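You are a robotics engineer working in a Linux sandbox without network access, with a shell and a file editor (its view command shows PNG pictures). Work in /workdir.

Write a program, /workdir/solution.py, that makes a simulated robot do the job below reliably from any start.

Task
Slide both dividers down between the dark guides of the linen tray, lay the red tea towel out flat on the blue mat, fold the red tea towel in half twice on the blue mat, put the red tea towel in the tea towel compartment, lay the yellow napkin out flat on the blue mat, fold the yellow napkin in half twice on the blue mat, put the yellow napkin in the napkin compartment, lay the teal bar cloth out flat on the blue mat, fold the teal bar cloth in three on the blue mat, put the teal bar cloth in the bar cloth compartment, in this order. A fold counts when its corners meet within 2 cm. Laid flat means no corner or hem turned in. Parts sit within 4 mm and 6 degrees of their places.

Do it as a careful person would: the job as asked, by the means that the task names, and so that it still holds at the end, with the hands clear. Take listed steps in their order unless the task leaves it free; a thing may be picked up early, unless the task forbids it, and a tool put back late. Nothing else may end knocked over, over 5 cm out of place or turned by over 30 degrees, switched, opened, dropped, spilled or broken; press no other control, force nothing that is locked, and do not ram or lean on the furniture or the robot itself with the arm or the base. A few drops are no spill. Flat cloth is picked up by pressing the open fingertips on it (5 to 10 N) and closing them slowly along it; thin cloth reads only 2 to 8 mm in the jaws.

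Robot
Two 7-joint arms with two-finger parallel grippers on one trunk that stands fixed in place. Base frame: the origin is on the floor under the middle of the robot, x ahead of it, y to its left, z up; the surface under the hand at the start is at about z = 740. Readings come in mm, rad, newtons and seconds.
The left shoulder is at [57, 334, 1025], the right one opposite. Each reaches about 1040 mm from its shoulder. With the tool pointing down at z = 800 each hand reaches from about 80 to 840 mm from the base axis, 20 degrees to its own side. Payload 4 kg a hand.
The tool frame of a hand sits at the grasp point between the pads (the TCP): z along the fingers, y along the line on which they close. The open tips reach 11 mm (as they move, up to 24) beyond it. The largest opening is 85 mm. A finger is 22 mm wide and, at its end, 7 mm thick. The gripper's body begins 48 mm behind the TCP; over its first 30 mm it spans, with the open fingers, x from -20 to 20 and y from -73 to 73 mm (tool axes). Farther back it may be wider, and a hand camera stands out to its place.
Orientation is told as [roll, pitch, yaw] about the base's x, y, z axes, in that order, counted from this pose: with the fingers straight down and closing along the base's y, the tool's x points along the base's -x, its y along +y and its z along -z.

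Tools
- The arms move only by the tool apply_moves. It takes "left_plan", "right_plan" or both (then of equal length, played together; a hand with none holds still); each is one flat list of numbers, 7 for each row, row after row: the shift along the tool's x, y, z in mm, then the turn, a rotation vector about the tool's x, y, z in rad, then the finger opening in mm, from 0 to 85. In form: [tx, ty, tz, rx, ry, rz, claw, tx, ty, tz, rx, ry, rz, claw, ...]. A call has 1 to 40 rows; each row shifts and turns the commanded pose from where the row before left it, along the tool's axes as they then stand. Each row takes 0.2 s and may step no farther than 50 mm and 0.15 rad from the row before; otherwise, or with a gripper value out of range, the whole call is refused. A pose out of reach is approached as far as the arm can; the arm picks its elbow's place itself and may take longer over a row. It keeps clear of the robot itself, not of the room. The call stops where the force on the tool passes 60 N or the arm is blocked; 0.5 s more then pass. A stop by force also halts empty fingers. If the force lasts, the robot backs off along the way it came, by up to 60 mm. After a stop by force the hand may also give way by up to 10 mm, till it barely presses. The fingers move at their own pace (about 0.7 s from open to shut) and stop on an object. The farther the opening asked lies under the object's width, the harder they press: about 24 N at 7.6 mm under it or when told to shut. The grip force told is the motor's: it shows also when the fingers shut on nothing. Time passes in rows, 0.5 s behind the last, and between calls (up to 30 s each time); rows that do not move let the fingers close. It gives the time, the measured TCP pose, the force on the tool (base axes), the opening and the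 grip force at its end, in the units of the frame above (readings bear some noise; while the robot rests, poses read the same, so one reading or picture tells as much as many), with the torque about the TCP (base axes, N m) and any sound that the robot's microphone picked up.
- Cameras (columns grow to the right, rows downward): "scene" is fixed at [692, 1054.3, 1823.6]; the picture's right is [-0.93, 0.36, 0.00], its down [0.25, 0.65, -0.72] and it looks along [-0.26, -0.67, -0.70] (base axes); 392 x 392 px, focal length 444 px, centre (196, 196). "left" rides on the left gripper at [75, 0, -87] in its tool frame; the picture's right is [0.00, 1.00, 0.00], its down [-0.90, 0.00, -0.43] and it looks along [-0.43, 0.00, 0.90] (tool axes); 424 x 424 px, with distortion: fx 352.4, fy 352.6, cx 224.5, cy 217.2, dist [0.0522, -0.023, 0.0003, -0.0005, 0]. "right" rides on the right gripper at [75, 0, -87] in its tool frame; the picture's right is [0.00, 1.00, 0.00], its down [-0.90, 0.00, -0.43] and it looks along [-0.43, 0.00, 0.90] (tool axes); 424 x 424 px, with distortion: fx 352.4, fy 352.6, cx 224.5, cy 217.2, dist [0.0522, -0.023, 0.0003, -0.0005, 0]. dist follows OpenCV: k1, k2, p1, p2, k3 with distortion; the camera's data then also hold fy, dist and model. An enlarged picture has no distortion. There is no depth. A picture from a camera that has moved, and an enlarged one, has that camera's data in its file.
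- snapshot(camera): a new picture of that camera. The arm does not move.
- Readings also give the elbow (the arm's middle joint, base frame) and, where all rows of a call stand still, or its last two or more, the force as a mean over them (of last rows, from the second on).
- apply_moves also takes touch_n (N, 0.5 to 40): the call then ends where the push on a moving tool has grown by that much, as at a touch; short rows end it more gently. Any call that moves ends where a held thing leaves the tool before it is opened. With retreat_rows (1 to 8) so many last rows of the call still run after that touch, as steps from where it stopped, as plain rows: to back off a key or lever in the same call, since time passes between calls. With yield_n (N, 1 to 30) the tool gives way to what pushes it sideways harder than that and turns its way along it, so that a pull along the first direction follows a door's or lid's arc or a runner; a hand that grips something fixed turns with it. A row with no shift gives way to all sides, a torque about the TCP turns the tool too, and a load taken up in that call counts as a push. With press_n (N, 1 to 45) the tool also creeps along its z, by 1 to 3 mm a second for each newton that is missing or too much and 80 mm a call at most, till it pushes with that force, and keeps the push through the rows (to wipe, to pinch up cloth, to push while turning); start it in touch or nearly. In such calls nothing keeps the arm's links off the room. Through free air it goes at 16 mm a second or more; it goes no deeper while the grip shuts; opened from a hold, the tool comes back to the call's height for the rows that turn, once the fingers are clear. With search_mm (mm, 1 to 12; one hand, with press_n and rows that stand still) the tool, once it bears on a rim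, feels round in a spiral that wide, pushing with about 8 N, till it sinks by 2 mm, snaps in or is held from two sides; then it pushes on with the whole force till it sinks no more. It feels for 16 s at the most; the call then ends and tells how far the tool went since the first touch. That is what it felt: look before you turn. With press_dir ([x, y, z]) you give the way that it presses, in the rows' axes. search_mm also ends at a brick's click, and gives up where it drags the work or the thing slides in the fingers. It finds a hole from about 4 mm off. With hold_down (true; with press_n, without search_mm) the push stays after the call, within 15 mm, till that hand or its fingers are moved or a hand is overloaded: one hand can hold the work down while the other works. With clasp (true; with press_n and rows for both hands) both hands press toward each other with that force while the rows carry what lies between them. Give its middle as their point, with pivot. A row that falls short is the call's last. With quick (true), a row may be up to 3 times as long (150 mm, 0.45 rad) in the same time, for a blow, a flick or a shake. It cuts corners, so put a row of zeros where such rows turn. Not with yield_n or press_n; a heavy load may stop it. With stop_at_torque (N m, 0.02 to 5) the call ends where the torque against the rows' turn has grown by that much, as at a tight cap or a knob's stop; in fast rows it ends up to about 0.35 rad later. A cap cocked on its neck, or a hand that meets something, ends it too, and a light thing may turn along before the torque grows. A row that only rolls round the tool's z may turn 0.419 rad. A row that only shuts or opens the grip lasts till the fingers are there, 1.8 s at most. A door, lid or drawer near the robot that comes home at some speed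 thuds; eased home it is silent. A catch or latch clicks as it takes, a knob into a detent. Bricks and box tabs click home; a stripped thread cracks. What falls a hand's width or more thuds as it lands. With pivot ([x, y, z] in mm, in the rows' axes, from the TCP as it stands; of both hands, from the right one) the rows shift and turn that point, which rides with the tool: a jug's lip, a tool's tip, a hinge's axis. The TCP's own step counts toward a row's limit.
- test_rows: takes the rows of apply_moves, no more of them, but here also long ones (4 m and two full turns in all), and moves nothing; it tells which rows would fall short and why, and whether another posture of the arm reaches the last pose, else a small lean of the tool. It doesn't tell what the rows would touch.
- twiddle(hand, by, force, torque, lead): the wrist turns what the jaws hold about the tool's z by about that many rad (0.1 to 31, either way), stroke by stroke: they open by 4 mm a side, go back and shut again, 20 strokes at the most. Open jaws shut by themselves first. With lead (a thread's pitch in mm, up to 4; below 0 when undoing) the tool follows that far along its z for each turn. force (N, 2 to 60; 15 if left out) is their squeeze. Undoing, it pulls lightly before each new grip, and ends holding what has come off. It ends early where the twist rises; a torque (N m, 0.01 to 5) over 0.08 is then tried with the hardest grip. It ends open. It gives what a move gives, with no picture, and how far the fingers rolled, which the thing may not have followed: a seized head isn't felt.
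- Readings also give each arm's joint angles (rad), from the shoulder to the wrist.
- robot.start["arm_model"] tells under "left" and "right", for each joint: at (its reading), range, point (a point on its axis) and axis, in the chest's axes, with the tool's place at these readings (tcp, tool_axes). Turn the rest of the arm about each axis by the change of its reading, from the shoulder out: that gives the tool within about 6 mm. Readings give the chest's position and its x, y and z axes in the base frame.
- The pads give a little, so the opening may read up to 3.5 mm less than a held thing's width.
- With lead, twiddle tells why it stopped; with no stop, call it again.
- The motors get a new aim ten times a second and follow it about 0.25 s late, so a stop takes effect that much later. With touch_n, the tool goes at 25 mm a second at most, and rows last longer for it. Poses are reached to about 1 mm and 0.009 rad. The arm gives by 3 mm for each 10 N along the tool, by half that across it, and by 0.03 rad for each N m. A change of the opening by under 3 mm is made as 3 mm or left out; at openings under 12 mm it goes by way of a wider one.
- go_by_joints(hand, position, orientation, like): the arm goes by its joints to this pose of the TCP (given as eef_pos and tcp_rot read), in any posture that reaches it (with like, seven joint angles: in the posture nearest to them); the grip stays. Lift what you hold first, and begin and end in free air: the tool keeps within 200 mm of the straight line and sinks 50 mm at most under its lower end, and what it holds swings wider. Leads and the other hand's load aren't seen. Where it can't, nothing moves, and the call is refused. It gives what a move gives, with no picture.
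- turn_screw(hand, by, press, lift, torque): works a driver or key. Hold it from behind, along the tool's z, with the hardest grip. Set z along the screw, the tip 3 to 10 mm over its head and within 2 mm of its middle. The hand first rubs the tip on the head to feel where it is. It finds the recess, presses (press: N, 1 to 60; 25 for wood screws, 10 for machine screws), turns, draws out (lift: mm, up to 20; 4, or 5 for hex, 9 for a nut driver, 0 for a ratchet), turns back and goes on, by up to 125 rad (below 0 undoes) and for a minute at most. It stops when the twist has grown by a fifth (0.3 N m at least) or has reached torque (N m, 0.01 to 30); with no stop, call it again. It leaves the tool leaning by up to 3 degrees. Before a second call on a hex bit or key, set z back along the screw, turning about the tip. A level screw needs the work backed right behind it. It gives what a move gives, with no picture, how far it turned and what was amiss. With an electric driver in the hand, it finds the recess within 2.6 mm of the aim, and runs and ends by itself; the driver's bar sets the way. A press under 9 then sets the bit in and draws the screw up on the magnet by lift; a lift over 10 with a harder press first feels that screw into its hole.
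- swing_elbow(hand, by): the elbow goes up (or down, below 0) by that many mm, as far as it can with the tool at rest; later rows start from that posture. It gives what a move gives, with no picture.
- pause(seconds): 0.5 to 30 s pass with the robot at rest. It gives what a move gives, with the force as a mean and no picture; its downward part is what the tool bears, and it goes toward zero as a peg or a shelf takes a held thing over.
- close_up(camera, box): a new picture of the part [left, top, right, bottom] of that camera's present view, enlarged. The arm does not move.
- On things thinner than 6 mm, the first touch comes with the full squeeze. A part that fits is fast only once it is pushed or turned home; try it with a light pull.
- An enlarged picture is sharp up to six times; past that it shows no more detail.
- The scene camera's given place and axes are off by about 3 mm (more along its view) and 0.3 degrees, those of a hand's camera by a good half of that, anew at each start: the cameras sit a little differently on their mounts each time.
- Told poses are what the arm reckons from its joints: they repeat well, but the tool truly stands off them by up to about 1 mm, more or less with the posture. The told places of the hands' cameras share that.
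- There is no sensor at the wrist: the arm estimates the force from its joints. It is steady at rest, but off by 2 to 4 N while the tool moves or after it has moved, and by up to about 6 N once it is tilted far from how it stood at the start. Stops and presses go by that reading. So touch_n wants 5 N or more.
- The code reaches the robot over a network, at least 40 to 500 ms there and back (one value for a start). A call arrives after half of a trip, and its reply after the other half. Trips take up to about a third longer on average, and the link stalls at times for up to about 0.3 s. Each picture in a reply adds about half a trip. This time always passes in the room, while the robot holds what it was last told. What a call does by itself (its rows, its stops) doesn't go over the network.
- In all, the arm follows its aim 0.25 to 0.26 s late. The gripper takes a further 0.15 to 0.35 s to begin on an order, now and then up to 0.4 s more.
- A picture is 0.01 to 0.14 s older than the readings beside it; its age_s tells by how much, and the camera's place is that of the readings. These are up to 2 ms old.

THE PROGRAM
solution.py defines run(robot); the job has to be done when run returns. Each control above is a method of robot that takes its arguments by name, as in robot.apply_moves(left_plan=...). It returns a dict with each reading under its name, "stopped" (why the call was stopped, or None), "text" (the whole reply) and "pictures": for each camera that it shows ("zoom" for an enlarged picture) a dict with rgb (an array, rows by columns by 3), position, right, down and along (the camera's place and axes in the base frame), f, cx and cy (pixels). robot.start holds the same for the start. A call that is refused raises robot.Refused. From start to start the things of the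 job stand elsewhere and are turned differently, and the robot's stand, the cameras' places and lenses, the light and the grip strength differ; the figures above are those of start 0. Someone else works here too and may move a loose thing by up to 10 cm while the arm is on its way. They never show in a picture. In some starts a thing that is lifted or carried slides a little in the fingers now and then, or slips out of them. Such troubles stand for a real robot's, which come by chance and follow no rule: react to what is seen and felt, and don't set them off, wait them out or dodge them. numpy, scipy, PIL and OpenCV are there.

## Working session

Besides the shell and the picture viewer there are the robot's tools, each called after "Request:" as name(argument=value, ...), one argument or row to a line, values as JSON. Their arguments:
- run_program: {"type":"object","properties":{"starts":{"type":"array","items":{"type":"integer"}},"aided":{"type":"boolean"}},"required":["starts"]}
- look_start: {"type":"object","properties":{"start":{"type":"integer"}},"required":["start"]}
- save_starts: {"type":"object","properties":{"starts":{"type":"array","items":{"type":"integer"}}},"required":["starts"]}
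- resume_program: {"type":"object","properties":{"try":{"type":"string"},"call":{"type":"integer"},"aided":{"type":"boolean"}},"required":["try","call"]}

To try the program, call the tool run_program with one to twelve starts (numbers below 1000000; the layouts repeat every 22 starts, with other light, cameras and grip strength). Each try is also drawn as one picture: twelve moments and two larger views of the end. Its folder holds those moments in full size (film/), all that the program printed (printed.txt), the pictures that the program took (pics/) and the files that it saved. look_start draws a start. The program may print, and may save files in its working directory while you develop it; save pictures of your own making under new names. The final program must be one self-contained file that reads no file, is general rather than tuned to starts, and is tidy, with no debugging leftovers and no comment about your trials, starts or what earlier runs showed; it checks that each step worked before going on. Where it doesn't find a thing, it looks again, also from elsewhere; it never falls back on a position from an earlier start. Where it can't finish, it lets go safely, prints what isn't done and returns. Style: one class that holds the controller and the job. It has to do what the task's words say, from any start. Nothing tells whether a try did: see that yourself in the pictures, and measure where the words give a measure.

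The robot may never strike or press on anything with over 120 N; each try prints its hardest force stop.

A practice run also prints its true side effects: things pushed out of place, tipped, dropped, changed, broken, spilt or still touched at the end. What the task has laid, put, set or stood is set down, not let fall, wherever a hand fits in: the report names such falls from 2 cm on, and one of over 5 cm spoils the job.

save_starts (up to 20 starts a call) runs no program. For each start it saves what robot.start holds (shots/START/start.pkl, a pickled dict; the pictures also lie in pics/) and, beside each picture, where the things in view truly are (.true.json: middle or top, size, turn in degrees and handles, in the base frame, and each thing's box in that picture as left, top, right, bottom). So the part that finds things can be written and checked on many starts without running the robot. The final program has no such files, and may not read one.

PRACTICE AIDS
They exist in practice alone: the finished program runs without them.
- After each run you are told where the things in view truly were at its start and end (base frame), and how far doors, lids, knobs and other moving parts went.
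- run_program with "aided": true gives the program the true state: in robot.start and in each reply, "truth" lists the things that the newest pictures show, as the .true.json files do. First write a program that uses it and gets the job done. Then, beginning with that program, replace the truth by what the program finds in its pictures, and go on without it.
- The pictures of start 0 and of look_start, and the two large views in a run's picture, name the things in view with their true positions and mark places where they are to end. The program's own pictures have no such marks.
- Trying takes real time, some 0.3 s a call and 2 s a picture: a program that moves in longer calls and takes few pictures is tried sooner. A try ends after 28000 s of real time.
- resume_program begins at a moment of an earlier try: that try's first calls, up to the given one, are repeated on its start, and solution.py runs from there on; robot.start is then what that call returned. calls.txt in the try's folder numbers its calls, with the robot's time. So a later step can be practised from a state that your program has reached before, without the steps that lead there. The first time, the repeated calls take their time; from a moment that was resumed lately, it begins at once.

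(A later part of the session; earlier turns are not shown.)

```bash
cd /workdir && cat dev/p5_fold.py; cat dev/dbg.py; cat dev/build.sh; nproc; free -g
```

```text
    # ------------------------------------------------------------------ folding

    @staticmethod
    def facing(quad, way):
        """A figure's corners, beginning with the two of the side that lies farthest along a way."""
        return np.roll(quad, -np.argmax((quad + np.roll(quad, -1, 0)) @ way), 0)

    def lift_in_half(self, quad, trail):
        """Lift a cloth by its middle line and trail it down doubled, with the fold toward `trail`."""
        quad = self.facing(quad, trail)
        middles = (quad[[0, 1]] + quad[[3, 2]]) / 2
        along, width = unit(middles[1] - middles[0]), np.linalg.norm(middles[1] - middles[0])
        depth = np.linalg.norm(quad[0] + quad[1] - quad[2] - quad[3]) / 4
        hang = depth - 24
        middle = self.mat + [35 + depth / 2 - MAT_SIZE[0] / 2, min(MAT_SIZE[1] / 2 - width / 2 - 10, 50)]
        way, _ = self.plan_lay([(spot, normal(along)) for spot in middles + [13 * along, -13 * along]], -trail, width - 27,
                               [(trail, middle + (depth / 2 - 22) * trail, 0)],
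                               [(hang + 45, hang + 35, 0), (hang / 2 + 25, hang / 2 + 15, 0.2), (0, 10, 0.4)])
        if way and self.pinch(way[0], 56) and self.move(*way[2:6]) and self.move(*way[5:], step=30):
            self.let_go(HANDS, 24)
        else:
            self.give_up_hold(HANDS)

    def ends_of(self, quad, out, spine):
        """A strip's corners: the end toward `out`, then the other, each with its corner at the spine first."""
        quad = self.facing(quad, out)
        return quad[[0, 1, 3, 2]] if (quad[0] - quad[1]) @ spine > 0 else quad[[1, 0, 2, 3]]

    def scoop(self, hand, ends, inset, least, opening, bite, rock):
        """Take a strip's end flat between the pads, `inset` from its open side.  True if they stay `least` apart.

        The other hand lifts the strip by its spine, so that the lower finger can slide under every layer."""
        def under(aside, reach, height=1.5, width=opening):
            spot = ends[1] + aside * across - reach * out
            pose = pose_at(spot, self.level + height + 6, yaws_across(hand, spot, out)[0], 1.03 * out)
            return shifted(pose, width / 2 * np.r_[-np.cos(1.03) * out, np.sin(1.03)] + tip_rise(width) * axes_of(pose)[:, 2])

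        helper, breadth, depth, back, lift = OTHER[hand], np.linalg.norm(ends[0] - ends[1]), 24, 65, 20
        out, across = unit(ends[0] + ends[1] - ends[2] - ends[3]), unit(ends[0] - ends[1])
        spot = ends[0] + back * unit(ends[2] - ends[0]) - (bite / 2 - 7) * across
        yaw = max(yaws_across(helper, spot, normal(out)), key=lambda yaw: heading(yaw) @ out)
        hold = eased({helper: pose_at(spot, self.level + 20, yaw, -0.15 * out + rock * across)}, 20)[0][helper]
        self.travel({hand: under(breadth + 18, -70, 90), **eased({helper: at_height(hold, self.level + 70)})[0]}, opening)
        if not self.pinch({helper: hold}, bite, {helper: -across}, [*8 * across, lift, 0, *-0.2 * out - rock * across]):
            self.let_go([helper])
            return False
        self.move({hand: under(breadth + 18, -10, 20)}, {hand: under(breadth + 18, depth)}, step=30)
        self.hook("lift")
        self.move({hand: under(inset, depth)}, step=12)
        self.hook("in")
        self.nudge([helper], [*6 * across, 6 - lift])
        self.play([{hand: under(inset, depth, 2.5, opening * share)} for share in (1, 1, 0.75, 0.5, 0.25, 0, 0, 0)], 0)
        self.set_fingers([helper], bite)
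        self.move(*[{helper: shifted(self.pose(helper), [*-away * out, up])} for away, up in ((20, 50), (120, 140))])
        self.hook("held", hand)
        if self.width(hand) >= least:
            return True
        self.play([{hand: under(inset, depth, 2.5, opening * share)} for share in (0, 0, 0.25, 0.5, 0.75, 1, 1)], opening)
        self.move({hand: under(inset, -30, 4)}, {hand: under(inset, -60, 80)}, step=20)
        return False

    def fold_end_over(self, colour, quad, spine):
        """Take a strip's left end over onto its right end."""
        ends = self.ends_of(quad, LEFTWARD, spine)
        if not self.scoop("left", ends, inset=34, least=1.7, opening=52, bite=40, rock=0.0):
            return
        self.move(self.view_poses(["right"], ends[2:].mean(0), 30, 280), grip=85)
        shape = self.shape_in([self.picture("right")], colour, quad.mean(0))
        if shape is None:
            return self.give_up_hold(["left"])
        ends, start = self.ends_of(quad_of(shape["outline"])[0], LEFTWARD, spine), self.pose("left")
        back = unit(ends[1] - ends[3])
        held = (ends[1] - start[:2]) @ back
        end = start[:2] - (np.linalg.norm(ends[1] - ends[3]) - 2 * held - 3) * back
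        self.hook("ends", ends, held, end)
        self.move({"right": self.rest_pose("right")})
        half = np.linalg.norm(end - start[:2]) / 2
        keys = [(0.08, 0.3 * half + 10, 0.75), (0.3, 0.76 * half + 9, 0.3), (0.6, 0.76 * half + 9, 0), (0.85, 0.4 * half + 18, -0.3), (1, 18, -0.4)]
        way = [eased({"left": pose_at(start[:2] + share * (end - start[:2]), self.level + z, start[3], lean * back)})[0] for share, z, lean in keys]
        if self.move(*way, step=28):
            self.hook("end")
            return self.let_go(["left"], 50)
        self.give_up_hold(["left"])

    def fold_in_three(self, quad, forth):
        """Pinch a cloth a third of the way in and lay that line on the far hem, so that its three leaves zigzag."""
        quad = self.facing(quad, forth)
        far, near = quad[:2], quad[[3, 2]]
        along = unit(far[1] - far[0])
        forth, drafts = -normal(along), []
        keys = [(1 / 3, 0, 0, 20), (0.54, 48, 0, 4), (0.66, 58, 0.1, 2), (0.8, 46, 0.3, 2), (0.89, 20, 0.4, 4)]
        for hands in itertools.permutations(HANDS):
            for yaws in itertools.product(*[yaws_across(hand, spot, forth) for hand, spot in zip(hands, near)]):
                drafts.append(([({hand: pose_at(spot, self.level + z, yaw, lean * forth)
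                                  for hand, spot, yaw in zip(hands, near + share * (far - near) + [15 * along, -15 * along], yaws)}, rocking)
                                for share, z, lean, rocking in keys], 0))
        way, _ = best_way(drafts)
        if way and self.pinch(way[0], 56, dict.fromkeys(HANDS, forth), [*8 * forth, 25]) and self.move(*way[1:], step=20):
            self.hook("end")
            self.let_go(HANDS, 30)
        else:
            self.give_up_hold(HANDS)

    # ------------------------------------------------------------------ putting away

    def slide(self, quad, by):
        """Slide a folded cloth along the mat under the left hand's fingertips."""
        front = self.facing(quad, by)[:2]
        spot = front.mean(0) - 30 * unit(by)
        pose = pose_at(spot, self.level + 70, yaws_across("left", spot, front[1] - front[0])[0])
        self.travel({"left": pose}, 60)
        self.move({"left": at_height(pose, self.level + 30)})
        self.move({"left": at_height(pose, self.level + 8)}, step=5, touch_n=6)
        self.set_fingers(["left"], *[60] * 5, press_n=5)
        self.nudge(["left"], by, step=12, press_n=5)
        self.nudge(["left"], [0, 0, 60], step=30)

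    def compartment(self, colour):
        return self.tray[:2] + np.mean(CLOTHS[colour]["compartment"]) * heading(self.tray[3])

    def carry(self, colour, quad, spine):
        """Take a folded cloth by its open end and trail it into its compartment.  True if it was set down there.

        The hand leans as it did in taking it: so the leaves land as they lay."""
        ends, inset = self.ends_of(quad, -LEFTWARD, spine), 46
        if not self.scoop("right", ends, inset, least=2.6, opening=56, bite=46, rock=0.2):
            return False
        self.move({"left": self.rest_pose("left")})
        edge, far = (ends[k + 1] + inset * unit(ends[k] - ends[k + 1]) for k in (0, 2))
        start, out, length = self.pose("right"), unit(edge - far), np.linalg.norm(edge - far)
        hang, floor, drafts = length - 24, self.level + 6, []
        last_lean = np.interp(270 - hang, [40, 60, 80, 100, 125, 150], [0, 0.3, 0.5, 0.63, 0.88, 1])
        for turn in (0, np.pi, -np.pi):
            trail = -normal(heading(wrapped(self.tray[3], np.pi) + turn))
            first = self.compartment(colour) + (edge - quad.mean(0)) @ normal(out) * normal(trail) - 130 * trail
            yaw = start[3] + turn + wrapped(bearing(trail) - bearing(out) - turn)
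            stations = [pose_at(start[:2] - 0.2 * hang * out, self.level + 0.5 * hang, start[3], out),
                        pose_at(start[:2] - 0.6 * hang * out, floor + hang + 60, start[3], 0.7 * out)]
            stations += [pose_at(first + along * trail, floor + z, yaw, lean * trail) for along, z, lean in
                         ((25, hang + 60, 0.7), (32, hang + 10, 1.03), (hang / 2 + 20, hang / 2 + 15, 1.03),
                          (hang - 20, 50, min(last_lean + 0.3, 1.03)), (hang, 15, last_lean))]
            drafts.append(([({"right": pose}, 0.6) for pose in stations], 0.1 * abs(turn)))
        way, _ = best_way(drafts)
        if not (way and self.move(*way[:3], step=30) and self.move(*way[3:], step=25) and self.holds(["right"])):
            self.give_up_hold(["right"])
            return False
        self.hook("end", "right")
        self.let_go(["right"], 40)
        return True

    def carry_strip(self, colour, quad):
        """Squeeze a long, narrow pad across near both its ends, and set it down in its compartment.  True if it was set down there."""
        def holding(middle, along, z):
            return {hand: pose_at(middle + SIDE[hand] * 66 * along, self.level + z, SIDE[hand] * OUTWARD + bearing(along) - np.pi / 2,
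                                  SIDE[hand] * leans[hand] * along) for hand in HANDS}

        quad = self.facing(quad, LEFTWARD)
        start = quad.mean(0), unit(quad[:2].mean(0) - quad[2:].mean(0))
        goal = self.compartment(colour), normal(heading(wrapped(self.tray[3], np.pi)))
        leans = {"left": 0.05, "right": 0.05}
        while leans["left"] < 0.8 and max(faults(holding(*goal, z)).max() for z in (10, 110)) > 0:
            leans["left"] += 0.05
        if not self.pinch(holding(*start, 0), 85, pile=22):
            self.let_go(HANDS, 85)
            return False
        if not (self.move(*[eased(holding(*place, 110))[0] for place in (start, goal)], step=30)
                and self.move(holding(*goal, 22), step=15) and self.holds(HANDS)):
            self.give_up_hold()
            return False
        self.hook("end", "right")
        self.set_fingers(HANDS, 68)
        self.nudge(HANDS, [0, 0, 90], step=20)
        return True

    def hook(self, tag, *what):
        return True

"""Logging wrapper around the job class (development only)."""
import os, time, pickle, traceback, functools
import numpy as np
import job
from job import *
np.set_printoptions(precision=2, suppress=True, linewidth=200)
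def short(v):
        if 'outline' in v: return f"<shape area {v['area']} whole {v['whole']} mid {np.round(v['middle'])}>"
        if 'rgb' in v: return '<pic>'
        return '{' + ', '.join(f'{k}: {short(x)}' for k, x in v.items()) + '}'
    if isinstance(v, (list, tuple)): return '[' + ', '.join(short(x) for x in v[:8]) + ']'
    if isinstance(v, (float, np.floating)): return f'{v:.2f}'
    return str(v)
class Spy:
    def __init__(s, robot, owner): s._r = robot; s._o = owner; s.start = robot.start; s.Refused = robot.Refused; s.calls = 0
    def __getattr__(s, name):
        f = getattr(s._r, name)
        def call(**kw):
            s.calls += 1
            try: r = f(**kw)
            except s.Refused as e:
                s._o.log('REFUSED', name, e); raise
            if r.get('pictures') and r.get('truth'): s._o.truth = r['truth']
            if name not in ('snapshot', 'close_up'):
                notes = [l[:170] for l in r['text'].split('\n') if not l.startswith(('left_', 'right_', 'time_s', 'chest', 'every row')) and 'joints allow' not in l]
                n = max([len(kw.get(h + '_plan', [])) // 7 for h in HANDS])
                hs = [h for h in HANDS if h + '_plan' in kw or kw.get('hand') == h]
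                st = [f"{h[0]}{np.round(r[h + '_eef_pos']).astype(int)} w{r[h + '_gripper_width']} F{np.round(r[h + '_force'], 1)} j{np.round(r[h + '_joint angles'], 1)}" for h in hs if h + '_eef_pos' in r]
                if 'time_s' in r: s._o.now = r['time_s']
                s._o.log('    .', name[:5], n, {k: v for k, v in kw.items() if k in ('touch_n', 'press_n', 'quick', 'yield_n', 'search_mm')} or '', *st, *notes)
            return r
        return call
TRACE = "do_cloth is_put_away hang_up take_corner hand_over trace_hem lay_out open_in_air find_cloth scoop lift_in_half fold_end_over fold_in_three carry_strip slide carry find_mat fetch drag_out lay_by_two stretch pinch look_at_mat spread fold fold_over give_up_hold put_away fit_divider tray_at dividers_in take_divider stand_divider turn_on_edge slide_in is_seated tray_has_moved".split()
class Debug(LinenJob):
    def __init__(s, robot):
        s.t0 = time.time(); s.now = 0; s.truth = robot.start.get('truth'); s.nshot = 0; s.depth = 0; s.stack = []
        super().__init__(Spy(robot, s))
        for name in dir(LinenJob):
            if name in TRACE: setattr(s, name, s.traced(name, getattr(s, name)))
    def traced(s, name, f):
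        def g(*a, **k):
            s.log('>', name, *[short(x[0] if isinstance(x, list) and x and isinstance(x[0], dict) else x) for x in a]); s.stack.append(name)
            try: r = f(*a, **k)
            finally: s.stack.pop()
            if name == 'look_at_mat' and r:
                s.log('  T', s.true(a[0], True))
                with open(f'look{s.nshot:03d}.pkl', 'wb') as fh: pickle.dump(dict(colour=a[0], shape={k: v for k, v in r.items() if k != 'pic'}, truth=s.true(a[0]), level=s.level, mat=s.mat, shots=(s.nshot - 1, s.nshot)), fh)
            if name == 'look_at_mat' and r:
                q, m = quad_of(r['outline']); s.log('  Q', np.round(q).astype(int).tolist(), 'sides', np.round(np.linalg.norm(q - np.roll(q, 1, 0), axis=1)), 'misfit %.1f' % m, 'blunt', np.array([np.linalg.norm(r['outline'] - c, axis=1).min() for c in q]).round(1))
            elif r is not None: s.log('<', name, short(r))
            return r
        return g
    def true(s, name, brief=False):
        r = [t for t in s.truth or [] if name in t['name']]
        if not r: return None
        return (r[0].get('lies_open'), r[0].get('top_z'), np.array(r[0]['own_corners']).astype(int).tolist()) if brief else r[0]
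    def log(s, *a):
        with open('log.txt', 'a') as f: print(f"[{getattr(getattr(s, 'robot', None), 'calls', 0):3d} {s.now:5.0f} {time.time() - s.t0:4.0f}]", *a, file=f)
    def develop(s, pic, camera):
        out = super().develop(pic, camera); s.nshot += 1
        with open(f"shot{s.nshot:03d}_{s.stack[-1] if s.stack else ''}.pkl", 'wb') as f:
            pickle.dump(dict(pic={k: v for k, v in out.items() if k != 'tint'}, truth=s.truth, level=s.level, mat=s.mat, pose={h: s.pose(h) for h in HANDS}), f)
        return out
def start_number(): return int(os.getcwd().split('start')[-1].split('_')[0])
def guarded(c, f):
    try: f()
    except Exception as e:
        c.log('EXC', traceback.format_exc()); print('EXC', repr(e))

def save_state(c):
    with open('state.pkl', 'wb') as f: pickle.dump({k: getattr(c, k) for k in ('mat', 'mat_turn', 'level', 'mount', 'tray', 'obstacles')}, f)
def load_state(c, run):
    c.__dict__.update({k: v for k, v in pickle.load(open(f'/workdir/runs/{run}/state.pkl', 'rb')).items() if k != 'tray_in_scene'})

def peek(c, tag, cams):
    import cv2
    ims = []
    for cam in cams:
        r = c.robot.snapshot(camera=cam); ims.append(cv2.resize(r['pictures'][cam]['rgb'], (424, 424)))
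    c.npeek = getattr(c, 'npeek', 0) + 1
    if len(cams) == 1 and cams[0] in HANDS:
        p = r['pictures'][cams[0]]; u = np.array([p['right'][2], p['down'][2]])
        if np.linalg.norm(u) > .45: ims = [np.ascontiguousarray(np.rot90(ims[0], int(np.round(np.arctan2(u[0], -u[1]) / (np.pi / 2)))))]
    im = np.clip(np.vstack(ims) * 1.3, 0, 255).astype(np.uint8); cv2.putText(im, tag, (5, 20), 0, .7, (255, 255, 255), 2)
    cv2.imwrite(f'peek{c.npeek:02d}.png', im[..., ::-1])

def zoom(c, hand, P, tag, half=55, yaw=None, lean=0.5, height=60):
    """Close look at point P from a slant."""
    import cv2
    yaw = SIDE[hand] * OUTWARD if yaw is None else yaw
    cam = -heading(yaw)
    pose = pose_at(np.asarray(P[:2]) + cam * 75, c.level + height, yaw, lean * cam)
    c.travel(eased({hand: pose})[0], 85)
    r = c.robot.snapshot(camera=hand); pic = r['pictures'][hand]
    u = project(pic, np.array([P[0], P[1], c.level + 5.]))
    s = half * pic['f'] / np.linalg.norm(pic['position'] - [P[0], P[1], c.level])
    M = np.array([[2 * s / 424, 0, u[0] - s], [0, 2 * s / 424, u[1] - s]])
    im = cv2.warpAffine(pic['rgb'], M, (424, 424), flags=cv2.WARP_INVERSE_MAP | cv2.INTER_CUBIC)
    c.npeek = getattr(c, 'npeek', 0) + 1
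    im = np.clip(im * 1.3, 0, 255).astype(np.uint8); cv2.putText(im, tag, (5, 25), 0, .9, (255, 255, 255), 2)
    cv2.imwrite(f'peek{c.npeek:02d}.png', im[..., ::-1])
def corners(c, colour, cam='scene'):
    c.robot.snapshot(camera=cam); return np.array(c.true(colour)['own_corners'])
def shear(q):
    a = q[1] - q[0] + q[2] - q[3]; b = q[3] - q[0] + q[2] - q[1]; return np.degrees(np.arcsin(unit(a[:2]) @ unit(b[:2])))
def report(c, colour, tag):
    s = c.look_at_mat(colour); T = c.true(colour); P = np.array(T['own_corners']); q = quad_of(s['outline'])[0]
    d = np.linalg.norm(P[:, None, :2] - P[None, :, :2], axis=2)
    c.log('RES', tag, P.astype(int).tolist(), 'top', T['top_z'], 'open', T['lies_open'], 'shear %.1f' % shear(q) if T['lies_open'] > .7 else np.sort(d + 999 * np.eye(4), 1)[:, 0].round() if T['lies_open'] > .4 else d.max().round())
    return q
def pk(c, colour, tag, cams=HANDS): peek(c, tag, cams); c.log('PK', tag, c.true(colour, True), c.width('left'), c.width('right'))
X, Y = np.array([1., 0]), np.array([0, 1.])
def truth_setup(c, robot):
    def rect(t): return cv2.boxPoints((tuple(t['centre'][:2]), tuple(t['size'][:2]), t['yaw']))
    T = {t['name']: t for t in robot.start['truth']}
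    c.obstacles = [rect(T[k]) for k in ('divider rest',) if k in T] + [rect(t) for t in robot.start['truth'] if t['name'] == 'bamboo divider']
    for h in HANDS: c.take_posture(h)
    c.find_mat(); c.tray = np.r_[c.mat + [85, -420], 764, 0, 0, 0]; save_state(c)
def final(c, colour):
    c.travel(c.view_poses(['right'], c.compartment(colour), 30, 200), 85); pk(c, colour, 'view', ['right'])
    P = np.array(c.true(colour)['own_corners']); c.log('RES put', P.astype(int).tolist(), np.linalg.norm(P[:, None, :2] - P[None, :, :2], axis=2).max().round(), np.linalg.norm(P[:, None] - P[None], axis=2).max().round())
def hooks(c, colour, tags):
    def hook(tag):
        step = c.stack[0] if c.stack else ''
        if (step, tag) in tags or tag in tags: pk(c, colour, step[:5] + ' ' + tag, ['right' if step == 'carry' else 'left'])
        return True
    c.hook = hook

def local(c, hand):
    P = np.array(c.true(c.colour)['own_corners']); p = c.pose(hand); L = (P - p[:3]) @ axes_of(p); k = np.linalg.norm(L, axis=1).argmin()
    return f"{hand[0]} w{c.width(hand)} c{k} {np.round(L[k]).astype(int).tolist()}"
def air_hooks(c, colour, peeks=('at tip', 'enter', 'down')):
    c.colour = colour
    def hook(tag, *a):
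        if tag == 'view':
            with open(f'view{c.nshot:03d}.pkl', 'wb') as f: pickle.dump(a, f)
        elif tag == 'tip':
            P = np.array(c.true(colour)['own_corners']); k = np.linalg.norm(P - a[0], axis=1).argmin()
            c.log('RES tip', a[0].round(), 'c%d' % k, 'err', (a[0] - P[k]).round(), 'miss %.1f mf %.2f cost %.2f risk %.2f turn %.2f' % a[1:], 'z', np.sort(P[:, 2]).round())
        elif tag == 'choice': c.log('RES', tag, *[short(x) for x in a])
        elif tag == 'taut': peek(c, tag, HANDS); c.log('RES taut', short(a[0]), *[local(c, h) for h in HANDS])
        elif tag in ('at tip', 'slid', 'enter', 'over', 'down'):
            cam = a[0] if a else 'scene'
            if tag in peeks: peek(c, tag, [cam])
            elif tag == 'slid':
                c.log('RES slid', c.width(cam), round(c.pose(cam)[1] - c.pose(OTHER[cam])[1])); return True
            else: return True
            c.log('RES', tag, *[local(c, h) for h in (HANDS if tag in ('down', 'over') else [OTHER[cam]] if tag == 'enter' else [cam])], c.true(colour, True))
        return True
    c.hook = hook


class TimeUp(Exception): pass
def flow_hooks(c, limit, peeks=('at tip', 'down', 'in', 'end')):
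    """Hooks for whole-flow batches; no new spreading attempt begins after the limit."""
    def spread_of(P, pairs=False):
        d = np.linalg.norm(P[:, None, :2] - P[None, :, :2], axis=2)
        return np.sort(d + 999 * np.eye(4), 1)[:, 0].round() if pairs else d.max().round()
    def hook(tag, *a):
        colour = c.colour
        if tag == 'view':
            with open(f'view{c.nshot:03d}.pkl', 'wb') as f: pickle.dump(a, f)
        elif tag == 'tip':
            P = np.array(c.true(colour)['own_corners']); k = np.linalg.norm(P - a[0], axis=1).argmin()
            c.log('tip', a[0].round(), 'c%d' % k, 'err', (a[0] - P[k]).round(), 'miss %.1f mf %.2f cost %.2f risk %.2f turn %.2f' % a[1:], 'z', np.sort(P[:, 2]).round())
        elif tag == 'choice': c.log('RES', tag, *[short(x) for x in a])
        elif tag == 'taut': c.log('RES taut', short(a[0]))
        elif tag == 'slid': c.log('slid', c.width(a[0]), round(c.pose(a[0])[1] - c.pose(OTHER[a[0]])[1]))
        elif tag == 'ends': c.log('RES ends', *[short(np.round(x).astype(int).tolist()) for x in a], c.true(colour, True))
        elif tag == 'held': c.log('RES held', a[0], c.width(a[0]), c.reading[a[0] + '_grasp_force'])
        elif tag == 'put':
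            P = np.array(c.true(colour)['own_corners']); c.log('RES put', colour, *[short(x) for x in a], c.true(colour, True), 'spread', spread_of(P))
        elif tag == 'stage':
            T = c.true(colour); P = np.array(T['own_corners']) if T else np.zeros((4, 3))
            c.log('RES stage', colour, a[0] if a[1] is not None else 'none', c.true(colour, True), 'pairs', spread_of(P, True), 'spread', spread_of(P))
        if tag in peeks and c.truth is not None:
            step = c.stack[-1] if tag != 'in' else c.stack[-2]
            cams = [a[0]] if a else HANDS if tag == 'down' else ['right' if step == 'carry' else 'left']
            for cam in cams: peek(c, f'{step[:7]} {tag}', [cam])
            c.log('PK', c.npeek, step, tag, *[local(c, h) for h in cams], c.true(colour, True))
        return True
    c.hook = hook
    inner, do = c.open_in_air, c.do_cloth
    def open_in_air(shape, colour):
        if c.now > limit: raise TimeUp
        return inner(shape, colour)
    def do_cloth(colour):
        c.colour = colour; return do(colour)
    c.open_in_air, c.do_cloth = open_in_air, do_cloth
#!/bin/bash
cd /workdir/dev && cat p[0-9]_*.py > job.py && python3 -c "import job"
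2
               total        used        free      shared  buff/cache   available
Mem:               3           0           3           0           0           3
Swap:              0           0           0
```

```bash
cd /workdir/runs && ls 061_start89 | head -30; grep -n "" 061_start89/log.txt | sed -n 25,75p | cut -c1-260
```

```text
calls.txt
film
film.png
log.txt
pics
printed.txt
shot001_find_mat.pkl
shot002_find_mat.pkl
shot003_find_mat.pkl
shot004_find_mat.pkl
shot005_find_mat.pkl
shot006_find_mat.pkl
shot007_find_mat.pkl
shot008_find_mat.pkl
shot009_find_mat.pkl
shot010_find_mat.pkl
shot011_find_mat.pkl
shot012_.pkl
shot013_tray_at.pkl
shot014_tray_at.pkl
shot015_tray_has_moved.pkl
shot016_fit_divider.pkl
shot017_fit_divider.pkl
shot018_fit_divider.pkl
shot019_fit_divider.pkl
shot020_fit_divider.pkl
shot021_take_divider.pkl
shot022_tray_has_moved.pkl
shot023_tray_has_moved.pkl
shot024_fit_divider.pkl
25:[ 37    86  113]     . apply 1  r[ 744 -120  791] w5.9 F[-0.9 -1.1  1. ] j[ 0.1  1.2 -0.3  0.7  0.1  1.2 -2. ]
26:[ 38    87  117]     . apply 4  r[ 743 -120  871] w5.9 F[ 0.2 -1.3 -0.5] j[ 0.1  1.1 -0.3  0.6  0.1  1.4 -2. ]
27:[ 38    87  117] < take_divider True
28:[ 38    87  117] > slide_in [0, -0.20] [ 636.95 -461.9   768.  ] -4.71
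29:[ 39    90  123]     . apply 10  r[ 637 -468  858] w5.9 F[-1.2 -1.2 -0.1] j[-0.5  0.9 -0.4  1.1  0.2  1.2 -1.4]
30:[ 39    90  123] > tray_has_moved
31:[ 40    90  124] < tray_has_moved False
32:[ 41    93  127]     . apply 5 {'touch_n': 8} r[ 638 -468  832] w5.9 F[-0.5 -1.5  0.3] j[-0.5  0.9 -0.3  1.2  0.2  1.1 -1.4]
33:[ 42    95  131]     . apply 7 {'touch_n': 6} r[ 636 -467  833] w5.9 F[ 0.7 -1.7  1.1] j[-0.5  0.9 -0.3  1.2  0.2  1.1 -1.4] stopped in row 6 (right hand): the force on the tool changed by as much as was asked; the commanded pose now lies on the row's line,
34:[ 43    97  135]     . apply 11 {'touch_n': 9} r[ 638 -471  813] w5.9 F[-1.  -1.8  2.4] j[-0.5  1.  -0.4  1.1  0.1  1.1 -1.3] stopped in row 8 (right hand): the force on the tool changed by as much as was asked; the commanded pose now lies on the row's line
35:[ 44    99  137]     . apply 3 {'press_n': 8} r[ 638 -471  813] w5.9 F[-2.5 -0.9  6. ] j[-0.5  1.  -0.4  1.1  0.1  1.1 -1.3]
36:[ 45   100  140]     . apply 3  r[ 638 -471  869] w5.9 F[ 0.1 -1.  -0.8] j[-0.5  0.9 -0.4  1.1  0.1  1.2 -1.3]
37:[ 45   100  140] < slide_in False
38:[ 45   100  140] > stand_divider right [0, -0.20] [490.78 -60.   762.  ] -4.71
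39:[ 46   104  146]     . apply 12  r[492 -65 823] w5.9 F[-0.6 -1.4  0.6] j[ 0.2  0.7 -0.4  1.7  0.1  0.7 -2.1]
40:[ 47   106  151]     . apply 9 {'touch_n': 8} r[492 -65 786] w5.9 F[-0.1 -2.3  1.7] j[ 0.2  0.8 -0.3  1.7  0.1  0.6 -2.1] stopped in row 9 (right hand): the force on the tool changed by as much as was asked; the commanded pose now lies on the row's line, as
41:[ 48   108  154]     . apply 3 {'press_n': 5} r[492 -65 786] w5.9 F[-0.2 -3.   5.3] j[ 0.2  0.8 -0.3  1.7  0.1  0.6 -2.1]
42:[ 49   110  157]     . apply 1  r[492 -65 786] w30.0 F[-0.5 -1.7  1. ] j[ 0.2  0.8 -0.3  1.7  0.1  0.6 -2.1]
43:[ 50   111  158]     . apply 2  r[491 -64 844] w30.0 F[-0.5 -1.4  0.7] j[ 0.2  0.7 -0.3  1.7  0.   0.7 -2.1]
44:[ 50   111  158] > tray_has_moved
45:[ 51   111  159] < tray_has_moved False
46:[ 52   115  163]     . apply 9  l[ 382   51 1056] w84.8 F[-1.3  1.2 -0.4] j[ 0.3  0.3 -0.6  1.5  0.2  1.4 -2.5] r[ 381 -169 1057] w84.8 F[-0.4 -1.6  0.4] j[ 0.2  0.2 -0.3  1.7  0.   1.3 -2.1]
47:[ 55   118  168]     . apply 4  l[ 520   48 1057] w84.8 F[0.6 1.  0. ] j[ 0.3  0.6 -0.6  1.   0.3  1.6 -2.3] r[ 520 -170 1056] w84.8 F[-0.4 -2.1 -0.1] j[ 0.1  0.4 -0.3  1.3  0.1  1.4 -2. ]
48:[ 57   118  170] > dividers_in <pic> [490.78 -60.  ]
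49:[ 57   118  171] < dividers_in [[492.15 -60.78 762.     1.57   0.     0.  ]]
50:[ 57   118  171] > take_divider right [492.15 -60.78 762.     1.57   0.     0.  ] [492.15 -60.78 764.    -1.57   0.    -0.  ]
51:[ 58   127  178]     . apply 24  l[ 401  401 1066] w26.4 F[-0.6  0.4  1. ] j[-0.6  0.1 -0.4  1.7  0.   1.4 -1.4] r[493 -60 899] w25.7 F[ 0.3 -1.6 -0.8] j[ 0.   0.8 -1.   1.5  0.7  1.2  0.5]
52:[ 60   129  181]     . apply 2  r[493 -61 818] w25.7 F[-1.1 -1.9  1.2] j[ 0.1  0.9 -0.9  1.6  0.8  1.1  0.4]
53:[ 61   131  182]     . apply 5 {'touch_n': 7} r[491 -61 788] w25.7 F[-0.2 -1.3  0.3] j[ 0.1  1.  -0.9  1.6  0.8  1.   0.4]
54:[ 62   132  184]     . apply 1  r[492 -61 789] w5.9 F[-1.1 -0.6  0.5] j[ 0.1  1.  -0.9  1.6  0.8  1.   0.4]
55:[ 63   134  186]     . apply 4  r[491 -60 872] w5.9 F[-0.3 -1.8 -1.1] j[ 0.   0.8 -0.9  1.5  0.7  1.1  0.4]
56:[ 63   134  186] < take_divider True
57:[ 63   134  186] > slide_in [0, 0] [ 636.95 -461.9   768.  ] -4.71
58:[ 64   140  194]     . apply 25  r[ 637 -464  856] w5.9 F[ 0.1 -1.6  1.3] j[-0.3  0.8 -0.2  1.2  0.2  1.1 -1.5]
59:[ 64   140  194] > tray_has_moved
60:[ 65   140  195] < tray_has_moved False
61:[ 66   142  198]     . apply 5 {'touch_n': 8} r[ 636 -462  832] w5.9 F[-0.3 -1.2 -0.1] j[-0.3  0.9 -0.1  1.2  0.2  1.  -1.5]
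62:[ 67   145  201]     . apply 7 {'touch_n': 6} r[ 637 -461  833] w5.9 F[-1.  -2.6 -0.9] j[-0.3  0.9 -0.1  1.3  0.2  1.  -1.5] stopped in row 7 (right hand): the force on the tool changed by as much as was asked; the commanded pose now lies on the row's line,
63:[ 68   147  204]     . apply 11 {'touch_n': 9} r[ 637 -464  815] w5.9 F[-0.9 -1.6  1. ] j[-0.3  0.9 -0.2  1.2  0.2  1.  -1.4] stopped in row 7 (right hand): the force on the tool changed by as much as was asked; the commanded pose now lies on the row's line
64:[ 69   149  207]     . apply 3 {'press_n': 8} r[ 638 -464  815] w5.9 F[-3.5 -1.3  8.1] j[-0.3  0.9 -0.2  1.2  0.2  1.  -1.4]
65:[ 70   150  209]     . apply 3  r[ 637 -465  870] w5.9 F[-0.5 -1.2 -0.5] j[-0.3  0.8 -0.2  1.2  0.1  1.1 -1.4]
66:[ 70   150  209] < slide_in False
67:[ 70   150  209] > stand_divider right [0, 0] [490.78 -60.   762.  ] -4.71
68:[ 71   153  213]     . apply 12  r[491 -59 824] w5.9 F[-1.1 -1.2  0.8] j[ 0.5  0.7 -0.2  1.6  0.1  0.8 -2.2]
69:[ 72   156  217]     . apply 9 {'touch_n': 8} r[491 -61 788] w5.9 F[-0.3 -0.9  0.9] j[ 0.5  0.8 -0.1  1.6  0.1  0.8 -2.3] stopped in row 9 (right hand): the force on the tool changed by as much as was asked; the commanded pose now lies on the row's line, as
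70:[ 73   158  218]     . apply 3 {'press_n': 5} r[492 -60 788] w5.9 F[-1.2 -1.4  4. ] j[ 0.5  0.8 -0.1  1.6  0.1  0.8 -2.3]
71:[ 74   160  221]     . apply 1  r[492 -60 788] w30.0 F[-1.  -1.6 -0.1] j[ 0.5  0.8 -0.1  1.6  0.1  0.8 -2.3]
72:[ 75   161  222]     . apply 2  r[491 -61 846] w30.0 F[-0.8 -1.6  1.3] j[ 0.5  0.7 -0.1  1.6  0.1  0.9 -2.2]
73:[ 75   161  222] > tray_has_moved
74:[ 76   161  223] < tray_has_moved False
75:[ 77   165  226]     . apply 9  l[ 381   51 1056] w85.1 F[ 0.5  0.1 -0.1] j[ 0.2  0.4 -0.7  1.5  0.2  1.4 -2.5] r[ 382 -169 1056] w85.1 F[-1.2 -1.7  0.3] j[ 0.3  0.1 -0.1  1.7  0.   1.3 -2.1]
```

```bash
cd /workdir/runs && grep -n "" 061_start94/log.txt | sed -n 20,62p | cut -c1-260; ls 061_start94/film
```

```text
20:[ 32    54   78] < dividers_in [[695.18 100.58 766.     1.47   0.     0.  ], [745.1   95.17 766.     1.48   0.     0.  ]]
21:[ 32    54   78] > take_divider right [695.18 100.58 766.     1.47   0.     0.  ] [695.18 100.58 768.    -4.81  -0.04  -0.4 ]
22:[ 33    58   82]     . apply 12  l[ 402  612 1065] w26.0 F[ 0.4 -0.7 -1. ] j[-1.1  0.4 -0.5  1.4  0.2  1.4 -1. ] r[694  90 900] w26.0 F[-0.6  0.7 -0.2] j[ 0.4  1.1 -0.3  0.5 -0.   1.3 -2.2]
23:[ 35    60   85]     . apply 2  r[693  92 820] w26.0 F[-0.3  0.3  0.6] j[ 0.4  1.2 -0.4  0.6  0.   1.1 -2.1]
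24:[ 36    62   87]     . apply 5 {'touch_n': 7} r[695  91 792] w26.0 F[-1.2  0.9  0.1] j[ 0.3  1.2 -0.4  0.7  0.   1.1 -2.1]
25:[ 37    63   89]     . apply 1  r[695  91 792] w5.9 F[-1.4  1.2  0.6] j[ 0.3  1.2 -0.4  0.7  0.   1.1 -2.1]
26:[ 38    64   92]     . apply 4  r[693  91 869] w5.9 F[-2.7  0.9  0.8] j[ 0.4  1.2 -0.4  0.6 -0.   1.2 -2.1]
27:[ 38    64   92] < take_divider True
28:[ 38    64   92] > slide_in [0, -0.40] [ 585.07 -210.65  768.  ] -1.57
29:[ 39    70  103]     . apply 27  r[ 584 -199  853] w5.9 F[-1.4 -0.8 -0.9] j[ 0.1  0.9 -0.7  1.3  0.8  1.4  0.7]
30:[ 39    70  103] > tray_has_moved
31:[ 40    70  104] < tray_has_moved True
32:[ 40    70  104] < slide_in False
33:[ 40    70  104] > stand_divider right [0, -0.40] [439.43 120.31 762.  ] -1.57
34:[ 41    73  109]     . apply 11  r[439 130 823] w5.9 F[-1.4  0.4  0.3] j[ 0.8  1.3 -0.7  0.6  0.8  1.8  0.4]
35:[ 42    76  112]     . apply 9 {'touch_n': 8} r[440 129 788] w5.9 F[-0.3 -0.3  2.1] j[ 0.8  1.3 -0.6  0.7  0.8  1.7  0.4] stopped in row 9 (right hand): the force on the tool changed by as much as was asked; the commanded pose now lies on the row's line, as
36:[ 43    77  114]     . apply 3 {'press_n': 5} r[440 129 788] w5.9 F[-0.6 -0.2  4.6] j[ 0.8  1.3 -0.6  0.7  0.8  1.7  0.4]
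37:[ 44    79  116]     . apply 1  r[440 129 788] w30.0 F[-2.1 -0.9  1.5] j[ 0.8  1.3 -0.6  0.7  0.8  1.7  0.4]
38:[ 45    80  117]     . apply 2  r[440 128 845] w30.0 F[-1.6 -0.9  0.3] j[ 0.8  1.2 -0.6  0.6  0.8  1.8  0.4]
39:[ 45    80  117] > tray_has_moved
40:[ 46    80  118] < tray_has_moved True
41:[ 47    80  118] > tray_at [ 591.96 -347.81]
42:[ 48    86  124]     . apply 26  l[ 402  612 1065] w26.0 F[-0.1 -0.4 -0.5] j[-1.1  0.4 -0.5  1.4  0.2  1.4 -1. ] r[ 590 -388 1170] w85.1 F[-2.  -0.7  1.3] j[-0.2  0.6 -0.1  0.6  0.1  1.9 -1.5]
43:[ 50    92  129]     . apply 24  l[ 402  612 1065] w26.0 F[-0.1 -0.2 -0.7] j[-1.1  0.4 -0.5  1.4  0.2  1.4 -1. ] r[ 591 -307 1166] w85.1 F[-1.1 -0.7  0.6] j[-0.2  0.7 -0.7  0.6  0.4  1.9  1.3]
44:[ 52    97  135]     . apply 24  l[ 402  612 1065] w26.0 F[-0.3 -0.4 -0.7] j[-1.1  0.4 -0.5  1.4  0.2  1.4 -1. ] r[ 543 -468 1167] w85.1 F[-1.2  1.7 -1.5] j[-0.3  0.5 -0.1  0.8  0.   1.8 -1.3]
45:[ 54   103  141]     . apply 24  l[ 402  612 1065] w26.0 F[-0.3 -0.3 -1.1] j[-1.1  0.4 -0.5  1.4  0.2  1.4 -1. ] r[ 541 -389 1166] w85.1 F[-1.6 -0.1 -0.3] j[-0.5  0.5 -0.7  0.9  0.4  1.8  1.5]
46:[ 55   103  142] < tray_at [ 543.41 -426.52  764.     -0.      0.      0.  ]
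47:[ 56   108  146]     . apply 24  l[ 328  230 1056] w85.1 F[ 0.5 -0.5 -0.9] j[-0.6 -0.  -0.9  1.8 -0.   1.3 -1.9] r[ 331   12 1058] w85.1 F[ 1.  -1.9  2.5] j[ 0.6  0.3 -0.4  1.4  0.1  1.4 -2.6]
48:[ 59   110  149]     . apply 4  l[ 470  231 1055] w85.1 F[ 1.5 -1.7 -0.8] j[-0.4  0.4 -0.9  1.5  0.3  1.4 -2.1] r[ 470   10 1056] w85.1 F[-0.2  0.4  0. ] j[ 0.5  0.6 -0.3  1.1  0.2  1.5 -2.4]
49:[ 61   110  150] > dividers_in <pic> [439.43 120.31]
50:[ 61   110  151] < dividers_in [[439.68 123.42 762.     1.57   0.     0.  ]]
51:[ 61   110  151] > take_divider right [439.68 123.42 762.     1.57   0.     0.  ] [439.68 123.42 764.    -1.57   0.     0.  ]
52:[ 62   116  156]     . apply 24  l[ 401  610 1065] w26.0 F[ 1.2 -0.8  0. ] j[-1.2  0.4 -0.9  1.4  0.3  1.5 -1.2] r[440 124 898] w25.5 F[-1.  -0.3  1.1] j[ 0.5  1.  -1.   1.1  0.8  1.4  0.2]
53:[ 64   117  158]     . apply 2  r[440 124 818] w25.5 F[-1.4 -0.8  1.7] j[ 0.5  1.1 -0.9  1.2  0.8  1.2  0.2]
54:[ 65   119  159]     . apply 5 {'touch_n': 7} r[441 124 788] w25.5 F[-1.9 -1.4  1.3] j[ 0.5  1.1 -0.9  1.2  0.9  1.2  0.2]
55:[ 66   120  160]     . apply 1  r[441 123 788] w5.9 F[-1.3 -1.8  1. ] j[ 0.5  1.1 -0.9  1.2  0.9  1.2  0.2]
56:[ 67   122  162]     . apply 4  r[440 124 872] w5.9 F[-2.1  0.9 -0.5] j[ 0.5  1.  -0.9  1.2  0.8  1.3  0.2]
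57:[ 67   122  162] < take_divider True
58:[ 67   122  162] > slide_in [0, 0] [ 603.91 -426.65  768.  ] -4.71
59:[ 68   123  164]     . apply 25  r[468  24 872] w0.0 F[0.2 1.1 1.6] j[ 0.3  0.9 -0.9  1.4  0.7  1.2 -0.2] heard: thud stopped in row 5 (right hand): the held thing left the tool; the commanded pose is now the measured one
60:[ 68   123  164] < slide_in False
61:[ 68   123  164] > tray_has_moved
62:[ 69   123  165] < tray_has_moved True
00_0s.png
01_38s.png
02_64s.png
03_86s.png
04_123s.png
05_157s.png
06_186s.png
07_259s.png
08_328s.png
09_392s.png
10_439s.png
11_490s.png
```

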